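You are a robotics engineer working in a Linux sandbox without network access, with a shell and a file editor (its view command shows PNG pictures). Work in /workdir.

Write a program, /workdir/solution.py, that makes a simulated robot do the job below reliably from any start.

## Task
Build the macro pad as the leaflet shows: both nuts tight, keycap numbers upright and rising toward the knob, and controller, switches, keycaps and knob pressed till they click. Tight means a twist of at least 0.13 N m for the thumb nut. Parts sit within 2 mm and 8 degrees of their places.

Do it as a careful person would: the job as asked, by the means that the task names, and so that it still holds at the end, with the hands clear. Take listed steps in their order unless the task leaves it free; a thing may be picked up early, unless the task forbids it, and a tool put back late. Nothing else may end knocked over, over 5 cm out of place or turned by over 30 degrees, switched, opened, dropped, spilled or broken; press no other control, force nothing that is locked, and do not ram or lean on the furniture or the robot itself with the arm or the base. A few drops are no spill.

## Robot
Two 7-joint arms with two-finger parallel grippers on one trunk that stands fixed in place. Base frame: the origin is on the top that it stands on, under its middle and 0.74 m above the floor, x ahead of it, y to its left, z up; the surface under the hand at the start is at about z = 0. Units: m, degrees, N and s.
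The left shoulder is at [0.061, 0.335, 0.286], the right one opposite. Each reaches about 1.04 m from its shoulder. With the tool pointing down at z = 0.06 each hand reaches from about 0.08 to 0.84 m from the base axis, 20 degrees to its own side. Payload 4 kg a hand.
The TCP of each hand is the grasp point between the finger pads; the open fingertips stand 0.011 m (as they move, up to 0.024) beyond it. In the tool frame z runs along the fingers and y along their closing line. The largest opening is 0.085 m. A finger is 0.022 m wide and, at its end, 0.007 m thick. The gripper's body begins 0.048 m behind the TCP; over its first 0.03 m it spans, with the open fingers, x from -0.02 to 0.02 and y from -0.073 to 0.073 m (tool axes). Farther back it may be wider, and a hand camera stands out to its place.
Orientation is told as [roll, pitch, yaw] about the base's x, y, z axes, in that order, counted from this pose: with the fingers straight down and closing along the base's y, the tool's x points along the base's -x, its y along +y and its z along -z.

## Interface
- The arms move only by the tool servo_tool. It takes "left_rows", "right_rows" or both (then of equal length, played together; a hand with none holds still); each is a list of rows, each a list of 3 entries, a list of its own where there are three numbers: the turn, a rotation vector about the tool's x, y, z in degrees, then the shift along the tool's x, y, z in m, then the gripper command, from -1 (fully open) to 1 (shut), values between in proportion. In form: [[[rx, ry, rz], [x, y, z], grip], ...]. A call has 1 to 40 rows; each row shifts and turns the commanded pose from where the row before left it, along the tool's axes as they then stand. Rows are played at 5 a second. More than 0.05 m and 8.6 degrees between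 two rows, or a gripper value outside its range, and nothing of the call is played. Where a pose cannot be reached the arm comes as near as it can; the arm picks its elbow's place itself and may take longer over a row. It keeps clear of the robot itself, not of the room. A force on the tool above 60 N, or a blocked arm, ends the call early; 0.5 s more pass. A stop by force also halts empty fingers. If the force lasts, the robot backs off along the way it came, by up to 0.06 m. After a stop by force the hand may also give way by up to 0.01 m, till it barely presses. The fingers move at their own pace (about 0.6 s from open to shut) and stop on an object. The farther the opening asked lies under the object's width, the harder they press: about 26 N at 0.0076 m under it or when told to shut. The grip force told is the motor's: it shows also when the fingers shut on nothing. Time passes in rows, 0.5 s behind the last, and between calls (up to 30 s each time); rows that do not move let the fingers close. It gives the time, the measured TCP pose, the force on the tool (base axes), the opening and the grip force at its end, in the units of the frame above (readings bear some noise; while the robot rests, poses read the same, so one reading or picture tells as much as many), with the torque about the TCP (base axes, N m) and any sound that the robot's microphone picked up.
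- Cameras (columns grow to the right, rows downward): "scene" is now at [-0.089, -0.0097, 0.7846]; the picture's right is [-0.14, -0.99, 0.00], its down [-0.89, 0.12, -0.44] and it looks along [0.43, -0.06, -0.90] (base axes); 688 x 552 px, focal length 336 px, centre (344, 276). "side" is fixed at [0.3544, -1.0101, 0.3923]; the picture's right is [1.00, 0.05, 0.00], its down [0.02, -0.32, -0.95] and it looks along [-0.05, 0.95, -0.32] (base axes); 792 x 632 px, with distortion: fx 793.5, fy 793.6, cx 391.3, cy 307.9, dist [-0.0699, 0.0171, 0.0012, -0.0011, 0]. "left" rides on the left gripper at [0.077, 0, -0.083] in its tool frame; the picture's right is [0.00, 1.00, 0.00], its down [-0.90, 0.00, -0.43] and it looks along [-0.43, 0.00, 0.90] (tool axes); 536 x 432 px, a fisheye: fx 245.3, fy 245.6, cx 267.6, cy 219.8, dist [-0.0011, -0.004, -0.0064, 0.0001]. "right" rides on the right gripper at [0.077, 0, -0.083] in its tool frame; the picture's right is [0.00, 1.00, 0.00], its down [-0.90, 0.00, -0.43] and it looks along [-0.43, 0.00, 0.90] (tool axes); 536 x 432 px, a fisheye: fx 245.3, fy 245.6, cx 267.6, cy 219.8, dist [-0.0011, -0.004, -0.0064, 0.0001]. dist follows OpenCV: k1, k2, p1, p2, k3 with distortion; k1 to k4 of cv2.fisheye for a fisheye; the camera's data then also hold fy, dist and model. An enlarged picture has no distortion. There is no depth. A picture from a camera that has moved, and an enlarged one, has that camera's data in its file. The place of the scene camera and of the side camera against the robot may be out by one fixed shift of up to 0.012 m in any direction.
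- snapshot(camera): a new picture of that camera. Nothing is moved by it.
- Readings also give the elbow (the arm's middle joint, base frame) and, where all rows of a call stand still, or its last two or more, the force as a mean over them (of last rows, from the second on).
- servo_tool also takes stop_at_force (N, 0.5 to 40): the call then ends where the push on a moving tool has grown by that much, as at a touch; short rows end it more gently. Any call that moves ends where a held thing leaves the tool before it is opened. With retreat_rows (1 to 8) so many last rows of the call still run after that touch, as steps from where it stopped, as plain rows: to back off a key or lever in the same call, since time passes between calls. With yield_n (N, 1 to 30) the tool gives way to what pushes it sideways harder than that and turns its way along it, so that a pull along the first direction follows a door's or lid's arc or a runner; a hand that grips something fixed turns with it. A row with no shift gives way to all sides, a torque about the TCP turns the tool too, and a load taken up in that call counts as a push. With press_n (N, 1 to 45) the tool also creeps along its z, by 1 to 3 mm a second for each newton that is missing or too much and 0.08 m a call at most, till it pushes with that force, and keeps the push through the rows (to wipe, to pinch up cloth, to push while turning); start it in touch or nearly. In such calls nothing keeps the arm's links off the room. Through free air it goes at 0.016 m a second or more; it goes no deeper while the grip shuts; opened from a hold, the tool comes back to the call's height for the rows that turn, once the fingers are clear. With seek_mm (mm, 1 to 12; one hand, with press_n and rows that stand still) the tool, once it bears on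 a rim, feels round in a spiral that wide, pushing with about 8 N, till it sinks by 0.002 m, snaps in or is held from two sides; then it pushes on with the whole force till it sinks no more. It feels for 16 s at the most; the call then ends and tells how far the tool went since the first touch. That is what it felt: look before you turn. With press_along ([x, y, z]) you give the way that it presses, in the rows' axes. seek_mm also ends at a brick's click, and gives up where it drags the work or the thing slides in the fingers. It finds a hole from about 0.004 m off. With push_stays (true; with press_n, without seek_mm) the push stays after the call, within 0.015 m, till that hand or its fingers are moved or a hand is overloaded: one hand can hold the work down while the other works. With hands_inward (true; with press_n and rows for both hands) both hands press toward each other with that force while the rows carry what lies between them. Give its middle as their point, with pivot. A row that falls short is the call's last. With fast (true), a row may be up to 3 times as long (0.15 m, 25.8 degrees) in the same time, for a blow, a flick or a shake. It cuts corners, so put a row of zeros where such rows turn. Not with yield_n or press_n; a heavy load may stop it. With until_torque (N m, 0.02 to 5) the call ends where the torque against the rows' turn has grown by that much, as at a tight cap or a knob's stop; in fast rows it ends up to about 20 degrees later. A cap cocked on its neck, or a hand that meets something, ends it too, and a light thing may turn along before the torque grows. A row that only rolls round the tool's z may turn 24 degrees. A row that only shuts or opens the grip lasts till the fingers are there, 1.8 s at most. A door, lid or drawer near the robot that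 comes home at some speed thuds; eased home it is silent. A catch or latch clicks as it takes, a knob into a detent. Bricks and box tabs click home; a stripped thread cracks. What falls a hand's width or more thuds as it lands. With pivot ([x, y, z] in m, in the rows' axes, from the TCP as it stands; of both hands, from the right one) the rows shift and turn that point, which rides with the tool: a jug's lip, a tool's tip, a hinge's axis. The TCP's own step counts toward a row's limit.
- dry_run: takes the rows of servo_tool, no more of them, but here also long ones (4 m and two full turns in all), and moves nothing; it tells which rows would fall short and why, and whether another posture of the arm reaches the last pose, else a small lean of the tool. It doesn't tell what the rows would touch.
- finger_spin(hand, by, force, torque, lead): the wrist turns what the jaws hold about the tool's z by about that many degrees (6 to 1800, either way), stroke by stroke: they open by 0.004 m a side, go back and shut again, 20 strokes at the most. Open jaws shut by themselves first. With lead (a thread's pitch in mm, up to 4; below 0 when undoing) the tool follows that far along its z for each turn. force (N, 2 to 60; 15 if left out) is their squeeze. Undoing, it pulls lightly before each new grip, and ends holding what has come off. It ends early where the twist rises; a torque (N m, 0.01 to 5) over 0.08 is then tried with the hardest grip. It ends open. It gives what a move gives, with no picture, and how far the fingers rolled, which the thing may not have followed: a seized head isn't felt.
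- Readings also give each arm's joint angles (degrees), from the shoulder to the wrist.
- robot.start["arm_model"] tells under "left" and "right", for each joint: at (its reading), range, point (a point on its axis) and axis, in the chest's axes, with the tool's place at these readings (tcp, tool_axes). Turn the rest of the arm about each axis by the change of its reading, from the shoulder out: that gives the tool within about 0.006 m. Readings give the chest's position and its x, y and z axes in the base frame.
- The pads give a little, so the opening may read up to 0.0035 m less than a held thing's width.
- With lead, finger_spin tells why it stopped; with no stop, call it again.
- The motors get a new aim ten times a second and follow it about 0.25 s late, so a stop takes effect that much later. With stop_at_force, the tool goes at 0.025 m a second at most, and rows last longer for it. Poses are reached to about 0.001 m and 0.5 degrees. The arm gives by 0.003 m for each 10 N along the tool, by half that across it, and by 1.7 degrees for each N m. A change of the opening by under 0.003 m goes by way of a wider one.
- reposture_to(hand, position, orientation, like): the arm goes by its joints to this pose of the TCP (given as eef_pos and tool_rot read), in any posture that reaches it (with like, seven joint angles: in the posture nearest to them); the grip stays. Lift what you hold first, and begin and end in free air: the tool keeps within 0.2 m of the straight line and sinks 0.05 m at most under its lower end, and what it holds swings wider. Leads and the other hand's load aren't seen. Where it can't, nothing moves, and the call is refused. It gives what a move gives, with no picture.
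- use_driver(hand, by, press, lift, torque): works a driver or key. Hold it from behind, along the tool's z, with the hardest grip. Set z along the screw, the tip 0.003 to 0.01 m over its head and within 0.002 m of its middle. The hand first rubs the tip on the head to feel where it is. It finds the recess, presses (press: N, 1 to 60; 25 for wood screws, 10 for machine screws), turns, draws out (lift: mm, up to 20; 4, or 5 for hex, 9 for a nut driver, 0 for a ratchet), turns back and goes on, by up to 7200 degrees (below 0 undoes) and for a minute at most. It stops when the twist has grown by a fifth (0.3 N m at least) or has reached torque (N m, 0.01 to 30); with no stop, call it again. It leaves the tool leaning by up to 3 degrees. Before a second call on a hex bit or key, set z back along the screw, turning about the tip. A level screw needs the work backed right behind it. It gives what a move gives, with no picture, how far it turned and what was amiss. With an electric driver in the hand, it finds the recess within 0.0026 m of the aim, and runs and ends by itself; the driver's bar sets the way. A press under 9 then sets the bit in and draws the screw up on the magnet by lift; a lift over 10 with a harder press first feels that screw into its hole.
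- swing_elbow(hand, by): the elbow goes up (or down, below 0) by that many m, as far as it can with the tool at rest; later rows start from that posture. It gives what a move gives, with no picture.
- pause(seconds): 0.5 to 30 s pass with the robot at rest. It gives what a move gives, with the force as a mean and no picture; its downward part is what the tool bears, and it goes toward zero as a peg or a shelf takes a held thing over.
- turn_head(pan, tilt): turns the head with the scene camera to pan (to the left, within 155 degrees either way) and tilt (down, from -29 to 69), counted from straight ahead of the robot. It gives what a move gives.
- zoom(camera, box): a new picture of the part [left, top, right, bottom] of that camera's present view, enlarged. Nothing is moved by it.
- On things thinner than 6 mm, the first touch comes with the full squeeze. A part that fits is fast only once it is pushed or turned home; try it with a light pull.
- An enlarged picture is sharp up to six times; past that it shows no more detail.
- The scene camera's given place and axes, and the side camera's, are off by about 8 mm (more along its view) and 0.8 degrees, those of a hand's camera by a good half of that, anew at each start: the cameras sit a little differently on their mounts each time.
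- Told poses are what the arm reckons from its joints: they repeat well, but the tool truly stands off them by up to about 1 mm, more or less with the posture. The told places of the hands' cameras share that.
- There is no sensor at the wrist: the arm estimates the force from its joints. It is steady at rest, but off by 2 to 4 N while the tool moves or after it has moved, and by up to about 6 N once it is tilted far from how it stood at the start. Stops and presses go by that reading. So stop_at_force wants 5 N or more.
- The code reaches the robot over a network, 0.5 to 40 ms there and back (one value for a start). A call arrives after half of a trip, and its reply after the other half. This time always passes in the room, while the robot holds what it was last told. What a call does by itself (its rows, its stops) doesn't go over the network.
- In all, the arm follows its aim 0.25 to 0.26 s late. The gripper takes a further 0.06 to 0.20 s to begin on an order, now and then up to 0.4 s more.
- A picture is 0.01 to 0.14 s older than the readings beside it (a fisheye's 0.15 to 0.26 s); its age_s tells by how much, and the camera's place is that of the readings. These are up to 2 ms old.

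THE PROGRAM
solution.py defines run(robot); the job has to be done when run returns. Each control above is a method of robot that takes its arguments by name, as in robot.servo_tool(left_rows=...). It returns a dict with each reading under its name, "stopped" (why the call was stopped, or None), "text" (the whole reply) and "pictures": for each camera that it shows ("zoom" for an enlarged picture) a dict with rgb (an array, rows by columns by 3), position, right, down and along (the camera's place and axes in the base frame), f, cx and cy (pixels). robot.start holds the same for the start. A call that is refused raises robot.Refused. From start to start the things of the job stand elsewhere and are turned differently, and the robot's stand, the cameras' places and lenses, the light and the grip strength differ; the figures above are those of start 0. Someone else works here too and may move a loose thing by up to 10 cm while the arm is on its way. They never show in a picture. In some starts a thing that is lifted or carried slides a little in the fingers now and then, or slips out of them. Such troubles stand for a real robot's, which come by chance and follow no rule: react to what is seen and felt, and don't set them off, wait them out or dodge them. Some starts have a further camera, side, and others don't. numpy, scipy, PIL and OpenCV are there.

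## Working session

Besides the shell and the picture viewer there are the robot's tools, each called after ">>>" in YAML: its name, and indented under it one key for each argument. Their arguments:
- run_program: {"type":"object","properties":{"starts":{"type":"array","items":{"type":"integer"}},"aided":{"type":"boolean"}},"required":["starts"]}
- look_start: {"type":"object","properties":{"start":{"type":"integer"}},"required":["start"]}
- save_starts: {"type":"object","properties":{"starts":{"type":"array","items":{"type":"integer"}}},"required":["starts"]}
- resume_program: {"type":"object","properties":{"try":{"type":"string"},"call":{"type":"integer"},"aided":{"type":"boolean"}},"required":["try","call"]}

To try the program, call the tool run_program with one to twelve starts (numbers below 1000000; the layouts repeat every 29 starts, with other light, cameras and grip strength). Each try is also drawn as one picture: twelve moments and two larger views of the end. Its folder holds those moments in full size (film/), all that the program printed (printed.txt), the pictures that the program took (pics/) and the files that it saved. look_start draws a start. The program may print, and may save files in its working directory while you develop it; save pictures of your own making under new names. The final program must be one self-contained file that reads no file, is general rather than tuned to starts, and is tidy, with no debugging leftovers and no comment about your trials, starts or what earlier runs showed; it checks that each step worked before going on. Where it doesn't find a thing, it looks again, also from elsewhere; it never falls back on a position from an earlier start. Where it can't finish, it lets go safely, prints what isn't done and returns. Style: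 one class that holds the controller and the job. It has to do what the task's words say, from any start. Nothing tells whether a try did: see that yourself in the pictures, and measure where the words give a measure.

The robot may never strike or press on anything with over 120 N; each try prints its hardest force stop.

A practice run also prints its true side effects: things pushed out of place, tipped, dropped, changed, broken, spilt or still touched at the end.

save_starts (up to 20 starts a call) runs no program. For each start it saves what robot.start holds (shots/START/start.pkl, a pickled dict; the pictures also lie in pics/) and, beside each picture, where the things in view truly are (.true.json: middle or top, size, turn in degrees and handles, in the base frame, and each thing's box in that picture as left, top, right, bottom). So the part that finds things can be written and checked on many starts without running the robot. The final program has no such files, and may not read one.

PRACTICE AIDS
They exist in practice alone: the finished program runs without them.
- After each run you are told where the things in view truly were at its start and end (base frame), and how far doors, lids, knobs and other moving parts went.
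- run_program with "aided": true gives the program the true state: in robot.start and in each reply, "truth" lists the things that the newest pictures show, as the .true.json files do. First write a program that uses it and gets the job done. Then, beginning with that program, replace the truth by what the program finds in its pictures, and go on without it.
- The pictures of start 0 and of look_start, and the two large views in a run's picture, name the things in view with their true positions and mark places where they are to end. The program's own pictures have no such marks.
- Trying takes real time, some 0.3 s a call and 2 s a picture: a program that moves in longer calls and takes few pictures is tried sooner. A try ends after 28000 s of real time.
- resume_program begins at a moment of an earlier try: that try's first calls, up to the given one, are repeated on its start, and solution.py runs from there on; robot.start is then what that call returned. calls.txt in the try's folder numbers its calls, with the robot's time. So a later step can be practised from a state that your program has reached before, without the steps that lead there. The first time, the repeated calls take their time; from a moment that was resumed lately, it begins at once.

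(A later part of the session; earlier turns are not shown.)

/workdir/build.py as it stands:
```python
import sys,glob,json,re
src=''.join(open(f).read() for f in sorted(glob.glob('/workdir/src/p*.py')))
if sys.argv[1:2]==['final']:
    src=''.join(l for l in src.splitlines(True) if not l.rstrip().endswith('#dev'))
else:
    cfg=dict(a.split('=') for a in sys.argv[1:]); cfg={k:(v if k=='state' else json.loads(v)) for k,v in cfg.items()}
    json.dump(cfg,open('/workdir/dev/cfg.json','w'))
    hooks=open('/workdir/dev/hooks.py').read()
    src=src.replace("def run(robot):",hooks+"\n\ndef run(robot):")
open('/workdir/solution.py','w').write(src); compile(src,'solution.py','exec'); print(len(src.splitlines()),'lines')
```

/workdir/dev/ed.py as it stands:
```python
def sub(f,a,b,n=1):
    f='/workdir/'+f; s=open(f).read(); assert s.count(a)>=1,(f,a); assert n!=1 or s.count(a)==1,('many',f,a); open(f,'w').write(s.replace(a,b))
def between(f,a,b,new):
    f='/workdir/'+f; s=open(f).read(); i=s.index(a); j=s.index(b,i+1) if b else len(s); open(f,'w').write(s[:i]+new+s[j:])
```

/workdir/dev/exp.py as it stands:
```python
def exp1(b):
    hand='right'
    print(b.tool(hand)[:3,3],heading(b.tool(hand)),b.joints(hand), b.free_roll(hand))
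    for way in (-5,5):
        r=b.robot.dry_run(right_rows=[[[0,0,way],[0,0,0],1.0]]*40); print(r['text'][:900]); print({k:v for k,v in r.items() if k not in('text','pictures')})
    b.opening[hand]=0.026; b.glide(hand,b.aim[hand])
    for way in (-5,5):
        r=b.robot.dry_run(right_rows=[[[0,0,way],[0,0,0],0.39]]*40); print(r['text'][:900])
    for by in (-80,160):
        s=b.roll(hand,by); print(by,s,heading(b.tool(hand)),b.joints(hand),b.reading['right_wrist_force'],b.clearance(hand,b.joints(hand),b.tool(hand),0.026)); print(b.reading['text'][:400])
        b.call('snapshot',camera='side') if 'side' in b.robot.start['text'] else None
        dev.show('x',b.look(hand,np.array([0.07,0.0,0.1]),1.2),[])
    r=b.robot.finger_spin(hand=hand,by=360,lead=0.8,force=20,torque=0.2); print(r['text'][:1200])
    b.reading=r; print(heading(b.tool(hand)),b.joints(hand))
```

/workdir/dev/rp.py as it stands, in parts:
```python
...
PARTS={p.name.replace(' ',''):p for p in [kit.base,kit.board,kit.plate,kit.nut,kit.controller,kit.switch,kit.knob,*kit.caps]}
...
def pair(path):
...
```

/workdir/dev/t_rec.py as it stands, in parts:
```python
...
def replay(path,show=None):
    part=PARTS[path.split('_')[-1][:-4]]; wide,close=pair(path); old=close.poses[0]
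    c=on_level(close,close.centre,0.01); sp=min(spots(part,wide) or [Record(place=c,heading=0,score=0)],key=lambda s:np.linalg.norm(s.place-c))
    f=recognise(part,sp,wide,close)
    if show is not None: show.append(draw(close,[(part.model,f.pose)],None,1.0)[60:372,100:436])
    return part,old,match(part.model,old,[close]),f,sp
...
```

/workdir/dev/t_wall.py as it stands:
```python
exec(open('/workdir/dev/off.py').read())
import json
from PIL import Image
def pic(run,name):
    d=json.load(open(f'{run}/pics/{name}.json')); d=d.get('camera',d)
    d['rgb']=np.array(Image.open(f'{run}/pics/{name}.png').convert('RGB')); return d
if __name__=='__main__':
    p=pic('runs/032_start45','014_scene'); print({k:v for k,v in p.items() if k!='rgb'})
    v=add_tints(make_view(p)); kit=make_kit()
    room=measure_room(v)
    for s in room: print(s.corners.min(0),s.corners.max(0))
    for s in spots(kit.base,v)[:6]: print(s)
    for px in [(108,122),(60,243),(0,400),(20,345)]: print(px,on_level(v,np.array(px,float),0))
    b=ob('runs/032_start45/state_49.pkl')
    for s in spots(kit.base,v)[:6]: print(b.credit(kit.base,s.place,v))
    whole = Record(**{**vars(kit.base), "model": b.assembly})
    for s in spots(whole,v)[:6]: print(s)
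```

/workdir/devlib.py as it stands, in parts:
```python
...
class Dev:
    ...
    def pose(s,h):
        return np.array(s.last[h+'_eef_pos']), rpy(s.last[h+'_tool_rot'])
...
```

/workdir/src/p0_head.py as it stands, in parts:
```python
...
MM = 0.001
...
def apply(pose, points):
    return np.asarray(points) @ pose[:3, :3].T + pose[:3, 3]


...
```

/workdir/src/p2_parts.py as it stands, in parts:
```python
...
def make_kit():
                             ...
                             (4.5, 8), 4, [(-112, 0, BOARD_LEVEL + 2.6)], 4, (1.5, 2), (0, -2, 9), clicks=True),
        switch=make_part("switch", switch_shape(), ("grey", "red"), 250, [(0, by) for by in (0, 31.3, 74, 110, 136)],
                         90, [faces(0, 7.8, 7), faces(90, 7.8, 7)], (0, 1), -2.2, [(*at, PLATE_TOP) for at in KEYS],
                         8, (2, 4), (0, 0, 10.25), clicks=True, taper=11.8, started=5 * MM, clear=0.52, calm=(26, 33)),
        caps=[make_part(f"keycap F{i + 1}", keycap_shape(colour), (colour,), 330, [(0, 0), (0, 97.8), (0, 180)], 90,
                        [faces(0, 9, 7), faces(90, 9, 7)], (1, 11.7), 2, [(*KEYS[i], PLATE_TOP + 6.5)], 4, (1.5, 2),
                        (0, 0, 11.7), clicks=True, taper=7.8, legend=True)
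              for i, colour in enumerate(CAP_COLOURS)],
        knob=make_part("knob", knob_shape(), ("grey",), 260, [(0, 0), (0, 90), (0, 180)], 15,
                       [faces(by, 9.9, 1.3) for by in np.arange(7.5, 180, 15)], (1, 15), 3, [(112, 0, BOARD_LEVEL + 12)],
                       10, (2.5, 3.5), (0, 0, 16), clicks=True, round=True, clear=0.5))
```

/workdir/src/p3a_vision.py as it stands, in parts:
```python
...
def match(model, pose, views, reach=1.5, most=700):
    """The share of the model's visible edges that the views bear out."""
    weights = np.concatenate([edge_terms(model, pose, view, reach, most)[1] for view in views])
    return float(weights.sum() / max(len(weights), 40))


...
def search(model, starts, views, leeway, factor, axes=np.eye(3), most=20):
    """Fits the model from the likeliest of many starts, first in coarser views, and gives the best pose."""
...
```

```bash
cd /workdir; cat src/p6d_job.py; cat dev/hooks.py
```

```text
    # ------------------------------------------------------------ the pad

    def note_fitted(self, part, seat):
        self.fitted.append((part, seat))
        self.update_assembly()

    def update_assembly(self):
        pieces = list(self.kit.base.model.pieces)
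        for part, seat in self.fitted:
            pieces += placed(part.model.pieces, seat)
        self.assembly = edge_model(pieces, 0.8)

    def find_pad(self):
        """Finds the base with all that is on it."""
        whole = Record(**{**vars(self.kit.base), "model": self.assembly})
        if self.fitted:
            whole.colours = ("dark", "yellow", "green", "grey")
        found = self.find(whole, None if self.pad is None else self.pad[:3, 3])
        self.pad = fit(self.assembly, levelled(found.pose), [found.view], (3, 3, 0.7, 0.1, 0.1, 2))

    def correct_scene_camera(self):
        """Shifts what the head's camera saw by as much as it is out at the base."""
        seen = [fit(self.assembly, shift(x, y) @ self.pad, self.surveys[:1], (10, 10, 0.01, 0.01, 0.01, 1), (4, 3, 2, 1.3))
                for x, y in itertools.product(np.arange(-0.024, 0.025, 0.008), repeat=2)]
        seen = max(seen, key=lambda pose: match(self.assembly, pose, self.surveys[:1]))
        self.scene_error = shift(*(self.pad - seen)[:2, 3])
        for view in self.surveys:
            view.pose = self.scene_error @ view.pose
        self.update_room()
        dev.note("scene error", self.scene_error[:2, 3] / MM)  #dev

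    def measure_pad(self, views, cover):
        """Measures the pad anew in views from close by; tells whether it is still where it was."""
        for view in views:
            view.covers = [view.covers[0], cover]
        pose = fit(self.assembly, levelled(self.pad), views, (1.5, 1.5, 0.5, 0.15, 0.15, 0.4), (20, 12, 8, 5, 3, 2, 1.3))
        clear = match(self.assembly, pose, views)
        dev.show("pad", views[0], [(self.assembly, pose)], clear, difference(pose, self.pad)[:3] / MM, dev.pp(pose))  #dev
        if clear > 0.45:
            self.pad = pose
        return clear > 0.45

    # ------------------------------------------------------------ setting parts in

    def height_in_seat(self, part, pose, seat):
        """How high above its seat a part is, given its pose in the pad's frame; None if it is beside it or askew."""
        own, step = inverse(seat) @ pose, 360 if part.legend else part.likeness
        skew = 0 if part.round else abs((heading(own) + step / 2) % step - step / 2)
        dev.note("off", own[:3, 3] / MM, tilt(own), skew)  #dev
        straight = np.linalg.norm(own[:2, 3]) < 1.8 * MM and max(tilt(own), skew) < (3 if part.long else 8)
        return own[2, 3] if straight and own[2, 3] > -2.5 * MM else None

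    def set_in(self, hand, seat):
        """Carries the held part to its seat and lowers it in as far as it goes lightly; tells whether it went in."""
        load = self.held[hand]
        part, arrived, misses = load.part, False, 0

        def tool_at(height):
            if part.round:
                way.target = seat @ turn("z", heading(inverse(self.pad) @ way.column.bottom @ load.pose))
            return self.pad @ raised(way.target, height) @ inverse(load.pose)

        for _ in range(6):
            way = self.seating(hand, load, seat)
            if way is None:
                break
            dev.note("seating", way.cost, way.height, way.column.gap, np.round(way.column.joints), tilt(way.column.bottom))  #dev
            if not arrived or angle(way.column.top, self.aim[hand]) > 25:
                if arrived:
                    self.leave(hand)
                arrived = self.enter(way.column)
                if not (arrived and self.measure_held(hand)):
                    break
                if angle(tool_at(0), way.column.bottom) > 3:
                    continue
            planned = tool_at(0)
            views = self.look_at_seat(hand, seat, tool_at(part.entry + (0.014 if part.long else 0.009)))
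            if not self.measure_held(hand, views):
                break
            if not self.measure_pad(views, (part.model, self.tool(hand) @ load.pose)):
                self.leave(hand)
                self.find_pad()
                arrived = False
                continue
            if distance(planned, tool_at(0)) > 0.008 or angle(planned, tool_at(0)) > 4:
                continue
            if part.long:
                self.glide(hand, tool_at(part.entry + 0.014))
                self.glide(hand, tool_at(part.entry + 0.006), 0.05)
                if not self.measure_held(hand):
                    break
            self.nudge(hand, tool_at(part.entry + 2.5 * MM))
            self.clicked = False
            stopped = self.glide(hand, tool_at(way.height + min(part.slack[0], 0)), 0.01, stop_at_force=7)
            dev.note("set in", stopped, (inverse(self.pad @ way.target) @ self.tool(hand) @ load.pose)[:3, 3] / MM, self.reading[f"{hand}_wrist_force"])  #dev
            self.measure_held(hand)
            height = self.height_in_seat(part, inverse(self.pad) @ self.tool(hand) @ load.pose, seat)
            if self.clicked or height is not None and height < part.started:
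                return True
            self.glide(hand, raised(self.aim[hand], max(part.entry - (height or 0), 0) + 0.005), 0.04)
            misses += 1
            if misses == 3 or not self.holds(hand):
                break
        self.leave(hand)
        return False

    def look_at_seat(self, hand, seat, above):
        """Pictures of the held part and its seat together; a long part is held aside to show the studs."""
        load = self.held[hand]
        if not load.part.long:
            self.glide(hand, raised(above, 0.018))
            self.glide(hand, above, stop_at_force=10)
            return [self.look(hand, apply(self.pad @ seat, (0, 0, load.part.entry + 0.005)), 4.5)]
        aside = max((above @ shift(y=side * 0.05) for side in (-1, 1)),
                    key=lambda tool: self.clearance(hand, self.joints(hand), tool, load.width, load))
        self.glide(hand, raised(aside, 0.025))
        self.glide(hand, aside, 0.08)
        between = (aside[:3, 3] - above[:3, 3]) / 2
        return [self.look(hand, apply(self.pad, (x * MM, y * MM, 0.035)) + between, 2.8) for x, y in STUDS]

    def install(self, part, seat):
        """Fetches a part and fixes it in its seat, starting over whenever a step does not work out."""
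        near, self.failed_grasps, self.clicked = None, [], False
        for _ in range(14):
            found = self.find(part, near, self.pad @ seat)
            near, self.lost_at = apply(found.pose, part.middle), None
            on_seat = distance(levelled(found.pose), levelled(self.pad @ seat)) < 4 * MM and tilt(found.pose) < 8
            if on_seat and self.fasten(found.hand, part, seat):
                return
            plan = self.plan_pick(part, found, seat)
            if plan is None or plan.cost > 8:
                near = self.drag(part, found)
                continue
            hand = plan.column.hand
            picked = self.pick_up(found, plan)
            if picked or self.lost_at is not None:
                for view in self.surveys:
                    view.covers.append((part.model, found.pose))
            went_in = picked and plan.seat is not None and self.set_in(hand, seat)
            fell_in = self.lost_at is not None and np.linalg.norm((self.lost_at - (self.pad @ seat)[:3, 3])[:2]) < 0.035
            if (went_in or fell_in) and self.fasten(hand, part, seat):
                return
            if self.holds(hand):
                near = self.put_down(hand)
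            elif picked or self.lost_at is not None:
                near = (self.pad @ seat)[:3, 3] if self.lost_at is None else self.lost_at
        raise RuntimeError(f"the {part.name} would not go into its place")

    # ------------------------------------------------------------ fixing parts

    def see_in_seat(self, hand, part, seat):
        """The pose of a part that is in or on its seat, in the pad's frame; None if it is not there."""
        places = [(x * MM, y * MM, 0) for x, y in STUDS] if part.long else [part.middle]
        views = [self.look(hand, apply(self.pad @ seat, place), 4.5) for place in places]
        if not self.measure_pad(views, (part.model, self.pad @ seat @ shift(z=part.entry / 4))):
            return None
        for view in views:
            view.covers = view.covers[:1]
        headings = np.arange(0, part.likeness, 7.5) if part.round else [0]
        starts = [self.pad @ raised(seat, height) @ turn("z", by)
                  for height in np.arange(0, part.entry, MM) for by in headings]
        pose = search(part.model, starts, views, (0.4, 0.4, 2, 1.5, 1.5, 6), 3)
        clear = match(part.model, pose, views)
        dev.show("seated", views[-1], [(part.model, pose)], clear, dev.pp(inverse(self.pad @ seat) @ pose))  #dev
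        return inverse(self.pad) @ pose if clear > 0.8 * part.clear else None

    def free_roll(self, hand):
        """How far the hand can be rolled back and forth from where it is; the elbow swings along."""
        limits = []
        for way in (-5, 5):
            joints, by = self.joints(hand), 0
            while abs(by) < 300:
                step = np.r_[0, 0, 0, np.radians(way) * self.aim[hand][:3, 2]]
                before, joints = joints, follow(hand, joints, step)
                beyond = np.maximum(JOINT_LOW - joints, joints - JOINT_HIGH) > 0
                beyond[2] = abs(joints[2]) > 50
                gap = self.clearance(hand, joints, self.aim[hand] @ turn("z", by + way), 0.03)
                tighter = gap < self.clearance(hand, before, self.aim[hand] @ turn("z", by), 0.03)
                if (beyond & (np.abs(joints) > np.abs(before))).any() or gap < 0.003 and tighter:
                    break
                by += way
            limits.append(by)
        return limits

    def reach_for(self, hand, tools, opening):
        """Goes to just above the handiest of some tool poses over the pad, each with a cost; gives its column."""
        options = []
        for other in (hand, other_hand(hand)):
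            columns = [(self.column(other, tool, opening, 0.015), cost) for tool, cost in tools]
            options += [(self.effort(column) + cost + (other != hand), column) for column, cost in columns if column]
        for _, column in sorted(options, key=lambda option: option[0])[:3]:
            self.glide(hand, raised(self.aim[hand], max(column.near[2, 3] - self.aim[hand][2, 3], 0)), 0.08)
            self.opening[column.hand] = opening
            beside = column.hand == hand and np.abs(column.joints - self.joints(hand)).max() < 40
            if not beside:
                self.leave(hand, 0)
            if beside or self.enter(column):
                self.glide(column.hand, column.near, 0.08)
                return column
        raise RuntimeError("neither hand reaches the place")

    def screw_down(self, hand, seat):
        """Runs the nut down its stud, and on till the hardest grip slips round it; tells whether it is tight.

        The nut looks the same every 22.5 degrees. Each stroke is half of that off a whole number of these,
        so the next picture shows whether the nut went along.
        """
        nut, width, stuck = self.kit.nut, 17.7 * MM, 0
        pose = inverse(self.pad) @ self.tool(hand) @ self.held[hand].pose if self.holds(hand) else seat
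        for _ in range(100):
            back, forth = self.free_roll(hand)
            dev.note("roll", back, forth, self.joints(hand))  #dev
            regrip = not self.holds(hand) or back < -30 and forth < min(turns_left(pose, seat), 100)
            if regrip:
                self.held[hand] = None
                self.set_opening(hand, width + 8 * MM)
                self.roll(hand, back)
                pose, forth = self.see_in_seat(hand, nut, seat), self.free_roll(hand)[1]
                if pose is None:
                    return False
                place = apply(self.pad @ pose, (0, 0, 4.5 * MM + finger_reach(width)))
                self.nudge(hand, upright_tool(place, heading(self.aim[hand])))
                self.set_opening(hand, 0)
                self.held[hand] = Record(part=nut, pose=inverse(self.tool(hand)) @ self.pad @ pose, width=width)
                self.glide(hand, raised(self.aim[hand], -MM))
            by, before = (min(turns_left(pose, seat), forth) - 11.25) // 22.5 * 22.5 + 11.25, pose
            if by < 30 or self.roll(hand, by, by / 360 * PITCH):
                return False
            pose = self.see_in_seat(hand, nut, seat)
            if pose is None or not self.holds(hand):
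                return False
            turned = abs((heading(pose) - heading(before) + 11.25) % 22.5 - 11.25)
            stuck = stuck + (0.5 if regrip else 1) if turned < 4 and before[2, 3] - seat[2, 3] < 1.2 * MM else 0
            dev.note("stroke", by, (pose[2, 3] - seat[2, 3]) / MM, turned, self.width(hand) / MM, self.reading[f"{hand}_wrist_force"], heading(self.pad))  #dev
            if stuck >= 2:
                return True
        return False

    def press(self, hand, part, seat, hard):
        """Presses on a part with the shut fingers, till it clicks if it is one that does; tells with which hand."""
        aside = 3.4 * MM * (part is self.kit.switch)  # one finger only, lest the stem wedge between the two
        column = self.reach_for(hand, self.touching(apply(self.pad @ seat, part.top), part.slack[1] + 2 * MM, aside), 0)
        self.nudge(column.hand, column.bottom)
        for force in ((24, 32) if hard else (24,)) if part.clicks else (8,):
            depth = part.slack[1] + 2 * MM + force * ARM_GIVE
            self.glide(column.hand, raised(column.bottom, -depth), 0.015, stop_at_force=force + 8)
            dev.note("press", force, (self.tool(column.hand)[2, 3] - column.bottom[2, 3] + part.slack[1]) / MM + 2, self.reading[f"{column.hand}_wrist_force"])  #dev
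            if self.clicked:
                break
        self.glide(column.hand, column.near, 0.08)
        return column.hand

    def fasten(self, hand, part, seat):
        """Fixes a part that has been set, or has fallen, into its seat; tells whether it then sits as it should."""
        nut, in_seat = part is self.kit.nut, self.holds(hand)
        for attempt in range(5):
            if nut and in_seat and attempt:
                place = apply(self.pad @ seat, (0, 0, 0.034))
                hand = self.reach_for(hand, [(upright_tool(place, by), 0) for by in range(0, 360, 30)], 0.026).hand
            fixed = in_seat and (not nut or self.screw_down(hand, seat))
            self.let_go(hand)
            if in_seat and not nut and (part.clicks or attempt):
                hand = self.press(hand, part, seat, attempt > 0)
            else:
                self.glide(hand, raised(self.aim[hand], 0.025), 0.08)
            self.opening[hand] = 0.05
            self.leave(hand, 0)
            if not in_seat:
                hand = self.hover(apply(self.pad, seat[:3, 3]), 0.17, [hand, other_hand(hand)]) or hand
            pose = self.see_in_seat(hand, part, seat)
            height = None if pose is None else self.height_in_seat(part, pose, seat)
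            in_seat = height is not None and height < part.entry - (not part.clicks) * 2 * MM
            flush = in_seat and height < 1.4 * MM
            if part.clicks and self.clicked and fixed:
                done = flush or not in_seat or attempt > 1
            else:
                done = flush and fixed and (attempt > 1 or not part.clicks)
            if done:
                self.note_fitted(part, seat @ turn("z", heading(pose) if nut else 0))
                return True
            if not in_seat:
                return False
        raise RuntimeError(f"the {part.name} is in its place but does not go home")

    def press_loosened(self):
        """Where something was heard to pop, presses the parts that were fitted before once more."""
        tops = {tuple(np.round(seat[:2, 3], 3)): (part, seat) for part, seat in self.fitted[:-1] if part.clicks}
        for _ in range(3):
            pops, self.pops = self.pops, []
            for part, seat in tops.values():
                covered = distance(seat, self.fitted[-1][1]) < 0.008
                if not covered and any(np.linalg.norm((pop - (self.pad @ seat)[:3, 3])[:2]) < 0.03 for pop in pops):
                    self.leave(self.press(min(HANDS, key=self.is_parked), part, seat, False), 0)

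    # ------------------------------------------------------------ the job

    def steps(self):
        kit = self.kit
        parts = [kit.board, kit.plate, kit.nut, kit.controller, kit.switch, *kit.caps, kit.knob]
        return [(part, seat) for part in parts for seat in part.seats]

    def build(self):
        if self.pad is None:
            for hand in HANDS:
                self.park(hand)
                self.calibrate(hand)
            self.survey()
            self.update_assembly()
            self.find_pad()
            self.correct_scene_camera()
        for part, seat in self.steps()[len(self.fitted):]:
            dev.checkpoint(self, part)  #dev
            self.install(part, seat)
            self.press_loosened()
        dev.checkpoint(self, None)  #dev

    def withdraw(self):
        """Lays down whatever is still held and takes both hands away from the table."""
        for hand in HANDS:
            if self.holds(hand):
                self.leave(hand)
                self.put_down(hand)
            self.leave(hand, 0)
            self.park(hand)

    def run(self):
        for work in (self.build, self.withdraw):
            try:
                work()
            except (RuntimeError, self.robot.Refused) as trouble:
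                print(f"Cannot go on: {trouble}.")
        left = [part.name for part, _ in self.steps()[len(self.fitted):]]
        print(f"Not fitted: {', '.join(left)}." if left else "The macro pad is built.")


def run(robot):
    dev.prepare(robot)  #dev
    builder = MacroPadBuilder(robot)
    dev.restore(builder)  #dev
    builder.run()
# development hooks (exec'd into the dev solution's namespace)
import pickle,os,sys,time,json
class Dev:
    n=0; calls=0; log=None; t=0; cfg={}
    def fmt(s,a):
        if isinstance(a,(float,np.floating)): return f"{a:.3f}"
        if isinstance(a,np.ndarray): return '['+' '.join(f"{x:.2f}" if abs(x)<1e4 and x!=int(x) else f"{x:.0f}" for x in a.ravel())+']'
        if isinstance(a,(tuple,list)): return '('+' '.join(s.fmt(x) for x in a)+')'
        return str(a).split(' hand): the force on the tool changed')[0]
    def note(s,*a):
        if s.log is None: s.log=open('log.txt','w',buffering=1); s.t0=time.time()
        print(f"c{s.calls} t{s.t:.0f} r{time.time()-s.t0:.0f}",*map(s.fmt,a),file=s.log)
    def pp(s,T): return f"[{T[0,3]*1000:.1f} {T[1,3]*1000:.1f} {T[2,3]*1000:.1f}] yaw {heading(T):.1f} tilt {tilt(T):.1f}"
    def called(s,b,control,args,reply):
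        s.calls+=1; s.t=reply.get('t',s.t)
        txt=reply.get('text','')
        if control not in('zoom','snapshot'):
            extra=[l for l in txt.split('\n') if l.strip() and not l.startswith(('t:','left_','right_','chest','head pan','stopped','left joints allow','right joints allow'))]
            extra=[l for l in extra if not l.startswith('stops so far')]
            if extra: s.note('TEXT',control,extra)
        if reply.get('stopped') and 'stop_at_force' not in args: s.note('STOP',control,reply['stopped'][:110],[(b.tool(h)[:3,3],b.joints(h)) for h in HANDS])
    def show(s,name,view,items,*a):
        s.n+=1; name=f"{s.calls:03d}_{name.replace(' ','')}"; s.note(name,*a); os.makedirs('dbg',exist_ok=True)
        im=np.clip(view.rgb[:,:,::-1]*1.35,0,255).astype(np.uint8).copy()
        for model,pose in items:
            idx,px,n=visible_edges(model,pose,view,900)
            if not len(idx): continue
            o,c=nearest_edges(view,px,n,1.5); w=c*np.exp(-0.5*(o/1.5)**2)
            for p,k in zip(px,w): cv2.circle(im,(int(round(p[0]*8)),int(round(p[1]*8))),6,(255,255,0) if k>0.4 else (255,0,255),-1,cv2.LINE_AA,3)
        cv2.imwrite(f'dbg/{name}.jpg',im)
        pickle.dump(dict(png=cv2.imencode('.jpg',view.rgb,[1,97])[1],pose=view.pose,f=view.f,centre=view.centre,poses=[p for _,p in items],covers=[p for _,p in view.covers],width=s.b.reading['left_width'],width_r=s.b.reading['right_width']),open(f'dbg/{name}.pkl','wb'))
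    def peek(s,b,hand,name,point):
        if s.cfg.get('peek'): s.show(name,b.look(hand,point,5),[])
    def drop(s,b,control,args,reply):
        key=len(b.fitted); hand=next((h for h in HANDS if b.held[h]),None); D=s.__dict__.setdefault('drops',{})
        if not hand or key not in s.cfg.get('drop',[]) or control not in('servo_tool','reposture_to') or reply['stopped']: return reply
        if key not in D:
            s.rng=np.random.default_rng(key+int(1e4*abs(b.pad[0,3]))+s.cfg.get('seed',0)); D[key]=int(s.rng.integers(*s.cfg.get('when',[1,7])))
        D[key]-=1
        if D[key]: return reply
        b.reading=reply; T=b.tool(hand); high=T[2,3]>0.085
        a=s.rng.uniform(0,6.3); d=(T[:3,:3].T@np.array([np.cos(a),np.sin(a),0])*0.018*high); g=1-2*min(b.width(hand)+0.008,0.085)/0.085
        rows=[[[0,0,0],(k*d).tolist(),x] for k,x in((1,g),(1,g),(0,g),(-1,g),(-1,g),(0,1),(0,1),(0,1))]
        reply=b.robot.servo_tool(**{f'{hand}_rows':rows}); reply['stopped']='DROP the held thing left the tool'
        return reply
    def state(s,b):
        d={k:v for k,v in vars(b).items() if k not in('install','build','robot','reading','kit','assembly','room','fitted')}
        d['fitted']=[(p.name,seat) for p,seat in b.fitted]
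        d['surveys']=[Record(rgb=v.rgb,pose=v.pose,f=v.f,centre=v.centre) for v in b.surveys[:7]]; d['covers']=b.surveys[0].covers
        return d
    def checkpoint(s,b,part):
        s.note('=====',len(b.fitted),part and part.name)
        if s.cfg.get('save',True): pickle.dump(s.state(b),open(f'state_{s.calls}.pkl','wb'))
        if len(b.fitted)>=s.cfg.get('until',99): raise RuntimeError('until')
    def prepare(s,robot):
        if robot.start['t']>0: robot.start['pictures']=dict(left=None,right=None)
    def restore(s,b):
        s.b=b; s.cfg=json.load(open('/workdir/dev/cfg.json'))
        if s.cfg.get('skip'):
            inner=b.install
            def install(part,seat):
                try: inner(part,seat)
                except RuntimeError as e:
                    s.note('FAILED',part.name,str(e)); print('FAILED',part.name,e)
                    if part.long: raise
                    b.withdraw(); b.note_fitted(part,seat)
            b.install=install
        if b.robot.start['t']>0:
            d=pickle.load(open(s.cfg['state'],'rb')); s.calls=int(s.cfg['state'].split('_')[-1][:-4])
            parts={p.name:p for p,_ in b.steps()}
            d['fitted']=[(parts[n],seat) for n,seat in d['fitted']]
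            d['surveys']=[add_tints(make_view(dict(rgb=v.rgb,f=v.f,cx=v.centre[0]+.5,cy=v.centre[1]+.5),v.pose)) for v in d['surveys']]
            for v in d['surveys']: v.covers=list(d.get('covers',[]))
            d.setdefault('trail',{h:[] for h in HANDS}); d.setdefault('bumps',{h:[] for h in HANDS}); vars(b).update(d); b.update_room(); b.update_assembly()
            if 'call' in s.cfg:
                b.aim={h:b.tool(h) for h in HANDS}; b.opening={h:b.width(h) for h in HANDS}; s.calls=s.cfg.get('call',s.calls)
            if 'exp' in s.cfg: b.build=lambda: globals()['exp%d'%s.cfg['exp']](b)
dev=Dev()
if os.path.exists('/workdir/dev/exp.py'): exec(open('/workdir/dev/exp.py').read())
```

```bash
cd /workdir; cat dev/t_rec.py dev/rp.py dev/off.py; cat lg.sh; cat dev/stats.py; ls runs | awk -F_ '{print $1}' | sort | uniq -c | tail -20; nproc
```

```text
exec(open('/workdir/dev/rp.py').read())
def replay(path,show=None):
    part=PARTS[path.split('_')[-1][:-4]]; wide,close=pair(path); old=close.poses[0]
    c=on_level(close,close.centre,0.01); sp=min(spots(part,wide) or [Record(place=c,heading=0,score=0)],key=lambda s:np.linalg.norm(s.place-c))
    f=recognise(part,sp,wide,close)
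    if show is not None: show.append(draw(close,[(part.model,f.pose)],None,1.0)[60:372,100:436])
    return part,old,match(part.model,old,[close]),f,sp
if __name__=='__main__':
    ims=[]
    for n in ['118/dbg/1254','118/dbg/1284','118/dbg/1328','92/dbg/1407','64/dbg/1435','74/dbg/1747','74/dbg/1777','118/dbg/1285','105/dbg/1734','74/dbg/1598','74/dbg/1562','74/dbg/1529']:
        part,old,e,f,sp=replay(f'runs/037_start{n}_knob.pkl',ims); print(n,round(e,2),dev.pp(old),'->',round(f.edges,2),round(f.colours,2),dev.pp(f.pose))
    part,old,e,f,sp=replay('runs/037_start64/dbg/333_nut.pkl'); print(round(f.edges,2),dev.pp(f.pose))
    cv2.imwrite('/tmp/m.png',cv2.resize(np.vstack([np.hstack(ims[:6]),np.hstack(ims[6:12])]),None,fx=0.7,fy=0.7,interpolation=cv2.INTER_AREA))
# replay helpers
exec(open('/workdir/dev/t_wall.py').read().split("if __name__")[0])
import os,re,functools
kit=make_kit()
PARTS={p.name.replace(' ',''):p for p in [kit.base,kit.board,kit.plate,kit.nut,kit.controller,kit.switch,kit.knob,*kit.caps]}
@functools.cache
def index(run):
    out=[]
    for f in sorted(glob.glob(run+'/pics/*_zoom.json'),key=lambda f:int(os.path.basename(f).split('_')[0])):
        d=json.load(open(f)); out.append((os.path.basename(f)[:-5],d))
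    return out
def pair(path):
    run=path.split('/dbg')[0]; close=dbg(path); L=index(run)
    small=cv2.resize(close.rgb,(67,54),interpolation=cv2.INTER_AREA).astype(float)
    c=[(np.abs(cv2.resize(pic(run,n)['rgb'],(67,54),interpolation=cv2.INTER_AREA)-small).mean(),i) for i,(n,d) in enumerate(L) if abs(d['f']-close.f)<1 and np.linalg.norm(np.array(d['position'])-close.pose[:3,3])<0.02]
    i=min(c)[1]; mount=inverse(camera_pose(L[i][1]))@close.pose
    j=i
    while L[j][1]['f']>900 and j>0: j-=1
    p=pic(run,L[j][0]); wide=add_tints(make_view(p,camera_pose(p)@mount)); wide.name=L[j][0]
    p=pic(run,L[i][0]); c2=make_view(p,close.pose); c2.poses=close.poses; c2.d=close.d
    w=close.d['width'] if np.linalg.norm(0)==1 else None
    return wide,c2
def draw(view,items,path=None,gain=1.2):
    im=np.clip(view.rgb[:,:,::-1]*gain,0,255).astype(np.uint8).copy()
    for model,pose in items:
        idx,px,n=visible_edges(model,pose,view,900)
        if not len(idx): continue
        o,c=nearest_edges(view,px,n,1.5); w=c*np.exp(-0.5*(o/1.5)**2)
        for p,k in zip(px,w): cv2.circle(im,(int(round(p[0]*8)),int(round(p[1]*8))),6,(255,255,0) if k>0.4 else (255,0,255),-1,cv2.LINE_AA,3)
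    if path: cv2.imwrite(path,im)
    return im
# offline builder from a state pkl
import sys,pickle,glob,time
sys.path.insert(0,'/workdir')
exec(open('/workdir/solution.py').read())
exec(open('/workdir/dev/lib.py').read()) if 0 else None
np.set_printoptions(precision=3,suppress=True,linewidth=170)
dev.note=lambda *a: None
def ob(path):
    d=pickle.load(open(path,'rb'))
    b=MacroPadBuilder.__new__(MacroPadBuilder); b.kit=make_kit(); d.setdefault('trail',{h:[] for h in HANDS}); d.setdefault('bumps',{h:[] for h in HANDS}); vars(b).update(d)
    parts={p.name:p for p,_ in b.steps()}
    b.fitted=[(parts[n],seat) for n,seat in d['fitted']]
    b.surveys=[add_tints(make_view(dict(rgb=v.rgb,f=v.f,cx=v.centre[0]+.5,cy=v.centre[1]+.5),v.pose)) for v in d['surveys']]
    b.reading={}
    for h in HANDS: b.reading.update({f'{h}_width':0.03,f'{h}_joint angles':PARKED})
    b.update_room(); b.update_assembly(); return b
def dbg(path):
    d=pickle.load(open(path,'rb')); rgb=cv2.imdecode(d['png'],1)
    v=add_tints(make_view(dict(rgb=rgb,f=d['f'],cx=d['centre'][0]+.5,cy=d['centre'][1]+.5),d['pose'])); v.poses=d['poses']; v.d=d
    return v
#!/bin/bash
# lg.sh run [from] [to] : filtered log
awk -v a=${2:-0} -v b=${3:-99999} '{c=substr($1,2)+0; if(c>=a&&c<=b) print}' /workdir/runs/$1/log.txt | grep -v -E "${EX:-rivals| roll }" | sed -E 's/ r[0-9]+ / /; s/ [0-9]+_([a-zA-Z])/ \1/' | cut -c1-${W:-170}
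import sys,glob,re,collections,numpy as np
T=collections.defaultdict(list); F=collections.defaultdict(list); H=collections.defaultdict(list)
for f in sorted(sum((glob.glob(f'/workdir/runs/{r}_start*/log.txt') for r in sys.argv[1:]),[])):
    last=None; cur=None
    for l in open(f):
        w=l.split()
        if w[3]=='=====': cur=re.sub(r'keycap.*','cap',' '.join(w[5:]))
        m=re.match(r'\d+_(\w+)',w[3])
        if m and m[1] not in('close','held','pad','seated','pads_left','pads_right'):
            if last: F[last[0]].append(last[1:])
            last=(re.sub(r'keycap.*','cap',m[1]),float(w[4]),float(w[5]),float(w[6]),f.split('/')[-2][4:]+':'+w[0])
        elif m: H[m[1],cur].append(float(w[4]))
        if w[3]=='shut' and last and float(w[4])>0.005: T[last[0]].append(last[1:]); last=None
for k in T:
    a=np.array([t[:3] for t in T[k]]); print(k,len(a),'edges',np.sort(a[:,0])[:5],'col',np.sort(a[:,1])[:4],'spot',np.sort(a[:,2])[:4])
    print('   other',[(t[0],t[1],t[3]) for t in sorted(F[k],reverse=True)[:9]])
for k in sorted(H,key=str): print(k,len(H[k]),np.sort(H[k])[:6],np.median(H[k]).round(2))
      1 015
      1 016
      1 017
      1 018
      1 019
      1 020
      1 021
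      1 022
      1 023
      2 024
      6 025
      1 026
      6 027
     12 028
     12 029
      1 030
      1 031
     12 032
      1 036
     12 037
2
```

```bash
cd /workdir; python3 build.py; sed -i 's/c=on_level(close,close.centre,0.01)/c=on_level(close,close.size\/2,0.01)/' dev/t_rec.py; time python3 dev/t_rec.py
```

```text
1946 lines
118/dbg/1254 0.29 [326.3 -144.0 19.2] yaw 115.9 tilt 90.3 -> 0.66 0.26 [334.4 -132.8 10.0] yaw 28.7 tilt 85.7
118/dbg/1284 0.37 [327.4 -139.5 30.9] yaw 119.9 tilt 85.0 -> 0.61 0.37 [334.8 -131.8 10.0] yaw 28.6 tilt 86.0
118/dbg/1328 0.24 [326.6 -147.2 19.8] yaw 118.6 tilt 87.1 -> 0.61 0.37 [334.7 -132.1 10.0] yaw 28.6 tilt 86.0
92/dbg/1407 0.3 [316.7 -182.7 0.9] yaw -2.3 tilt 4.8 -> 0.73 0.38 [301.4 -181.6 29.3] yaw 71.2 tilt 85.9
64/dbg/1435 0.3 [278.7 -13.2 10.0] yaw 0.6 tilt 86.7 -> 0.39 0.49 [278.9 -12.2 11.8] yaw -0.5 tilt 97.4
74/dbg/1747 0.25 [342.1 22.9 0.8] yaw -3.5 tilt 4.7 -> 0.67 0.37 [348.8 25.4 10.9] yaw -64.2 tilt 85.9
74/dbg/1777 0.23 [332.3 16.8 31.8] yaw 114.5 tilt 91.7 -> 0.5 0.28 [349.2 24.7 10.3] yaw -64.3 tilt 86.2
118/dbg/1285 0.56 [285.0 -145.9 32.2] yaw 91.9 tilt 94.3 -> 0.56 0.15 [284.9 -145.9 31.9] yaw 91.9 tilt 94.3
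105/dbg/1734 0.61 [199.7 221.0 0.9] yaw 3.3 tilt 0.2 -> 0.81 0.58 [199.7 221.1 16.1] yaw 3.3 tilt 179.6
74/dbg/1598 0.6 [327.2 63.4 1.8] yaw 2.3 tilt 0.4 -> 0.76 0.69 [327.4 63.4 16.9] yaw 2.0 tilt 179.5
74/dbg/1562 0.64 [74.4 157.0 2.6] yaw 2.9 tilt 0.5 -> 0.74 0.38 [74.4 157.0 17.3] yaw 2.4 tilt 179.6
74/dbg/1529 0.63 [267.9 -320.3 1.6] yaw 5.2 tilt 0.1 -> 0.63 0.63 [267.9 -320.3 1.6] yaw 5.2 tilt 0.1
0.79 [489.0 -218.7 0.5] yaw 0.9 tilt 0.5
real	0m15.857s
user	0m15.155s
sys	0m0.217s
```

View /tmp/m.png

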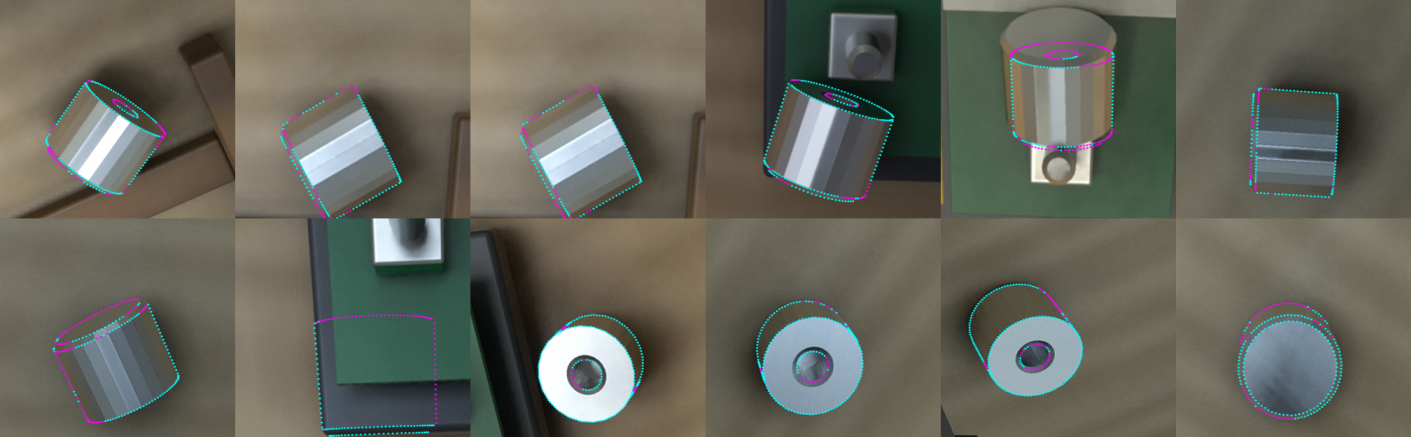

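```bash
cd /workdir; cat > /tmp/a.py <<'E'
exec(open('/workdir/dev/rp.py').read())
ims=[]
for n in ['118/dbg/1254','92/dbg/1407','64/dbg/1435','74/dbg/1777']:
    w,c=pair(f'runs/037_start{n}_knob.pkl')
    ims.append(cv2.resize(np.clip(c.rgb[60:400,100:436,::-1]*1.4,0,255).astype(np.uint8),None,fx=1.15,fy=1.15,interpolation=cv2.INTER_CUBIC))
cv2.imwrite('/tmp/m.png',np.hstack(ims))
E
python3 /tmp/a.py; grep -i knob runs/037_start118/*.txt | grep -v log.txt | head; ls runs/037_start118
```

```text
runs/037_start118/printed.txt:FAILED knob the knob would not go into its place
calls.txt
dbg
film
film.png
log.txt
pics
printed.txt
solution.py
state_1023.pkl
state_1085.pkl
state_1126.pkl
state_1186.pkl
state_1226.pkl
state_130.pkl
state_185.pkl
state_1860.pkl
state_21.pkl
state_356.pkl
state_512.pkl
state_576.pkl
state_620.pkl
state_724.pkl
state_765.pkl
state_806.pkl
state_849.pkl
state_889.pkl
state_928.pkl
```

View /tmp/m.png

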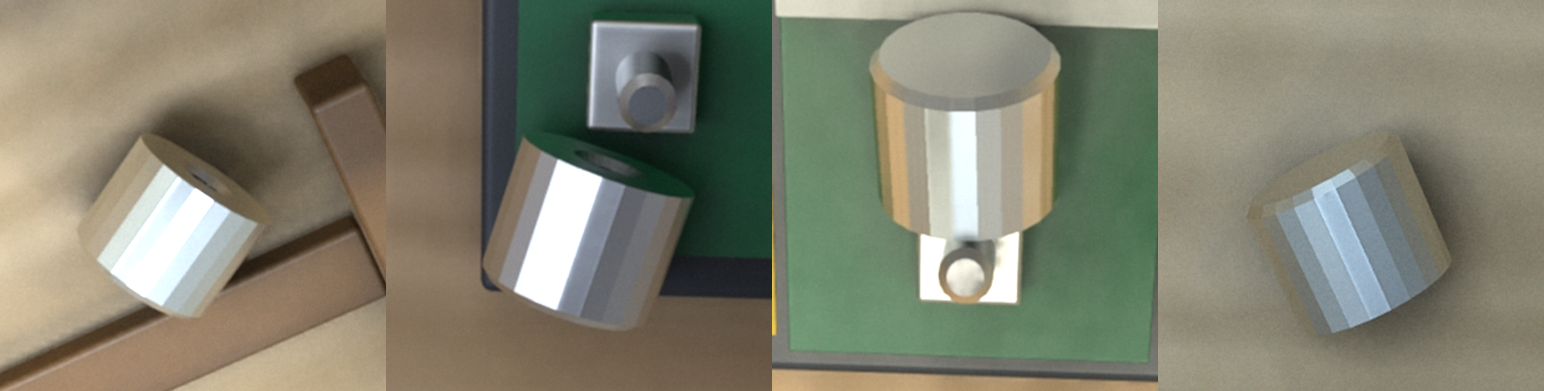

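```bash
cd /workdir; cat > dev/t_reg.py <<'E'
exec(open('/workdir/dev/t_rec.py').read().split("if __name__=='__main__':")[0])
from multiprocessing import Pool
cv2.setNumThreads(1)
def cases(runs):
    for f in sorted(sum((glob.glob(f'/workdir/runs/{r}_start*/log.txt') for r in runs),[])):
        last=None
        for l in open(f):
            w=l.split(); m=re.match(r'\d+_(\w+)',w[3])
            if m and m[1] in PARTS: last=(f[:-7]+'dbg/'+w[3]+'.pkl',float(w[4]),float(w[5]))
            if w[3]=='shut' and last and float(w[4])>0.005: yield last; last=None
def one(c):
    try: part,old,e,f,sp=replay(c[0])
    except Exception as x: return c[0],None,repr(x)
    d=np.linalg.norm(apply(old,part.middle)-apply(f.pose,part.middle))/MM; a=np.degrees(np.arccos(np.clip(old[:3,2]@f.pose[:3,2],-1,1)))
    return c[0],part.name,(c[1],c[2],f.edges,f.colours,d,a,part.clear,sp.score)
if __name__=='__main__':
    C=[c for c in cases(sys.argv[2:]) if re.search(sys.argv[1],c[0].split('/')[-1])]; print(len(C))
    R=Pool(2).map(one,C,4); pickle.dump(R,open('/tmp/reg.pkl','wb'))
    for p,n,r in R:
        if n is None or r[4]>4 or r[5]>8 or r[2]<r[6] or r[3]<0.3: print(p[14:],np.round(r,2) if n else r)
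E
python3 - <<'E'
exec(open('/workdir/dev/ed.py').read())
sub('src/p2_parts.py','[(0, 0), (0, 90), (0, 180)], 15','[(0, 0), (0, 87), (0, 180)], 15')
E
python3 build.py; export OMP_NUM_THREADS=1 OPENBLAS_NUM_THREADS=1; time python3 dev/t_reg.py 'knob|nut|switch|keycap|controller' 029 037
```

```text
1946 lines
392
029_start12/dbg/818_keycapF2.pkl [0.88 0.28 0.88 0.28 0.   0.   0.58 0.38]
029_start9/dbg/288_nut.pkl [  0.62   0.34   0.78   0.34   1.1  179.28   0.55   0.51]
037_start105/dbg/1734_knob.pkl [  0.61   0.68   0.81   0.58   0.85 179.83   0.5    0.62]
037_start105/dbg/1800_knob.pkl [  0.62   0.76   0.84   0.63   0.75 179.86   0.5    0.74]
037_start105/dbg/1865_knob.pkl [  0.62   0.76   0.83   0.64   0.63 179.86   0.5    0.76]
037_start105/dbg/1935_knob.pkl [  0.61   0.83   0.78   0.69   0.5  179.75   0.5    0.83]
037_start105/dbg/2003_knob.pkl [  0.61   0.84   0.82   0.72   0.9  179.86   0.5    0.85]
037_start105/dbg/2068_knob.pkl [  0.6    0.82   0.78   0.68   0.69 179.88   0.5    0.81]
037_start118/dbg/933_keycapF2.pkl [0.87 0.25 0.87 0.25 0.   0.   0.58 0.38]
037_start118/dbg/990_keycapF2.pkl [0.78 0.26 0.78 0.26 0.   0.   0.58 0.38]
037_start74/dbg/1562_knob.pkl [  0.64   0.71   0.74   0.38   1.3  179.91   0.5    0.76]
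037_start74/dbg/1598_knob.pkl [  0.6    0.83   0.76   0.69   0.94 179.85   0.5    0.85]
037_start74/dbg/1664_knob.pkl [  0.56   0.58   0.74   0.49   0.89 179.76   0.5    0.69]
real	5m17.883s
user	8m56.699s
sys	0m4.421s
```

```bash
cd /workdir; W=190 ./lg.sh 037_start116 0 260 | head -90; ./lg.sh 029_start9 280 345 | head -30
```

```text
c4 t6 pads_left 0.849 [-0.05 1.52 -7.49]
c8 t16 pads_right 0.880 [0.32 -0.35 -3.02]
c20 t26 base 0.862 0.668 0.744 [131.6 -42.6 0.7] yaw -106.8 tilt 0.1
c20 t26 scene error [-10.25 8.85]
c20 t26 ===== 0 board
c23 t35 board 0.881 0.694 0.733 [300.9 -33.1 8.2] yaw 72.9 tilt 16.7
c23 t35 grasp left move (-17 17) 0 0.473 0.829 4.570 0.048 [76 36 0 104 26 34 -80]
c28 t52 close 0.775 [301.9 -32.6 6.1] yaw 72.6 tilt 17.0
c31 t56 down None [0.14 0.11 0.29] (-0.800 -0.800 -0.200)
c32 t57 shut 0.020 36.300 (-2.000 -1.600 -0.100)
c38 t61 held 0.714 [-0.05 -0.40 -0.22] [0.28 -0.42 -0.14] 0.020
c38 t61 via [75 27 1 115 10 37 -119]
c40 t72 STOP reposture_to DROP the held thing left the tool (([0.17 -0.01 0.09] [74.80 26.30 1.80 120.90 0.40 32.90 -145.20]) ([0.40 -0.33 0.66] [2.70 -5 2.40 50 0.30 105 90]))
c44 t76 board 0.808 0.683 0.717 [67.2 34.7 9.2] yaw 138.0 tilt 6.8
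c44 t76 grasp left move (48 -7) 0 0.467 1.471 4.566 0.032 [71 27 0 121 -12 30 -108]
c48 t83 close 0.824 [67.0 34.1 9.8] yaw 138.4 tilt 7.4
c50 t86 down None [-0.16 0.11 -0.19] (-0.900 -0.500 1.000)
c51 t87 shut 0.020 37.000 (0.800 -1.600 2.300)
c57 t90 held 0.765 [0.76 1.01 5.70] [-2.26 -1.42 -0.00] 0.020
c59 t96 STOP servo_tool stopped in row 1 (left hand): the held thing left the tool; the commanded pose is now the measured one (([0.16 -0.01 0.09] [70.90 29.10 1.50 115.90 -6.30 40.50 -136.4
c65 t105 board 0.806 0.670 0.686 [47.5 54.5 6.5] yaw 153.6 tilt 3.0
c65 t105 grasp left move (64 1) 0 0.480 2.734 5.921 0.017 [76 25 0 123 2 33 -141]
c69 t112 close 0.807 [47.0 53.8 6.0] yaw 153.5 tilt 3.3
c71 t115 down None [-0.32 0.39 -0.58] (-1.300 0.600 0.900)
c72 t116 shut 0.020 36.900 (-1.000 -1.600 -1.400)
c74 t118 STOP servo_tool stopped in row 2 (left hand): the held thing left the tool; the commanded pose is now the measured one (([0.15 0.00 0.05] [77.50 30.90 2.50 125.40 -1 24.70 -138]) ([
c77 t122 board 0.796 0.689 0.680 [44.6 58.0 6.4] yaw 152.0 tilt 2.9
c77 t122 grasp left move (62 0) 0 0.478 2.845 6.153 0.014 [76 24 0 125 0 31 -138]
c81 t129 close 0.803 [44.2 57.3 5.7] yaw 151.8 tilt 3.0
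c83 t132 down None [0.28 -0.12 -0.34] (-0.700 -1.700 1.000)
c84 t133 shut 0.020 36.600 (-1.200 -1.600 1.200)
c89 t136 held 0.673 [-1.03 0.28 -0.42] [1.61 -1.67 -0.06] 0.020
c96 t149 board 0.843 0.644 0.672 [79.5 40.0 7.8] yaw 149.1 tilt 3.6
c96 t149 grasp left move (59 1) 0 0.468 1.170 4.237 0.035 [73 27 0 118 2 35 -133]
c100 t156 close 0.798 [79.5 39.4 7.3] yaw 149.1 tilt 3.8
c103 t159 down None [0.14 0.54 -0.17] (-1.200 -0.500 -0.700)
c104 t160 shut 0.020 36.900 (0.300 -0.300 -0.100)
c109 t163 held 0.746 [0.82 0.08 -2.32] [2.58 -0.82 0.16] 0.020
c129 t196 board 0.864 0.460 0.516 [74.9 39.5 7.7] yaw 147.9 tilt 3.6
c129 t196 grasp right move (58 2) 0 0.471 1.381 4.541 0.034 [71 23 -0 127 1 28 -14]
c133 t202 close 0.823 [74.6 38.8 8.0] yaw 147.8 tilt 3.7
c135 t205 down None [0.25 0.01 -0.14] (-0.200 -0.800 -1.200)
c136 t206 shut 0.020 36.900 (0.000 -0.600 -0.800)
c141 t209 held 0.709 [-0.02 -0.09 -0.25] [1.32 -0.38 -0.15] 0.020
c176 t273 via [-84 -22 0 128 -0 74 123]
c180 t282 via [-78 -23 4 128 1 74 121]
c218 t364 FAILED board the board is nowhere to be seen
c283 t350 nut 0.428 0.623 0.805 [289.3 -195.2 32.7] yaw -102.4 tilt 89.5
c288 t362 nut 0.620 0.345 0.512 [192.4 146.3 13.9] yaw 18.0 tilt 179.5
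c288 t362 grasp right move (-128 0) 2 0.717 7.086 10.243 0.021 [75 38 -0 94 0 48 157]
c292 t370 close 0.522 [192.0 146.9 14.1] yaw 17.9 tilt 180.0
c294 t373 down None [-0.26 -0.42 -0.49] (0.700 1.300 2.300)
c295 t374 shut 0.018 44.000 (0.200 3.100 3.000)
c299 t377 held 0.391 [0.42 1.15 -1.97] [-2.40 4.87 -0.94] 0.018
c299 t377 via [23 48 -13 81 -14 83 156]
c306 t391 via [3 55 -18 81 -23 80 142]
c311 t395 nut 0.825 0.569 0.741 [298.5 -37.2 1.1] yaw 10.1 tilt 0.3
c311 t395 grasp right seat (66 0) 0 0.743 0.002 0.204 0.022 [51 27 -0 117 -0 36 16]
c315 t404 close 0.875 [297.6 -37.8 0.1] yaw 10.2 tilt 0.3
c317 t407 down None [0.03 -0.48 0.02] (0.700 0.300 3.000)
c318 t408 shut 0.018 43.800 (0.100 0.200 1.900)
c322 t410 held 0.756 [-0.00 -0.83 -0.36] [-0.26 -0.27 -0.65] 0.018
c322 t410 seating 0.023 0.000 0.046 [58 32 -0 105 -0 42 20] 179.720
c325 t413 held 0.815 [0.24 0.24 0.10] [0.39 0.14 -0.56] 0.018
c329 t416 held 0.804 [-0.41 -0.09 -0.26] [-0.23 -0.30 -0.37] 0.018
c329 t416 pad 0.648 [-0.66 -0.86 -1.34] [283.4 119.5 -0.6] yaw -90.9 tilt 0.2
c332 t419 set in stopped in row 5 (right [0.24 0.54 5.40] (-0.200 -0.400 3.400)
c334 t420 held 0.783 [0.22 0.33 -0.14] [-0.03 -0.26 -0.94] 0.017
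c334 t420 off [-0.73 0.31 5.54] 0.190 0
c337 t424 pad 0.709 [-0.35 0.23 0.41] [283.1 119.7 -0.2] yaw -90.9 tilt 0.1
c337 t424 seated 0.755 [-0.3 -0.2 4.7] yaw 0.3 tilt 0.3
c337 t424 stroke 168.750 4.664 2.594 16.800 (0.000 4.600 2.000) -90.945
c341 t432 pad 0.621 [0.54 -0.04 0.19] [283.6 119.7 -0.1] yaw -90.7 tilt 0.0
c341 t432 seated 0.838 [-0.4 -0.2 4.5] yaw -1.5 tilt 0.3
```

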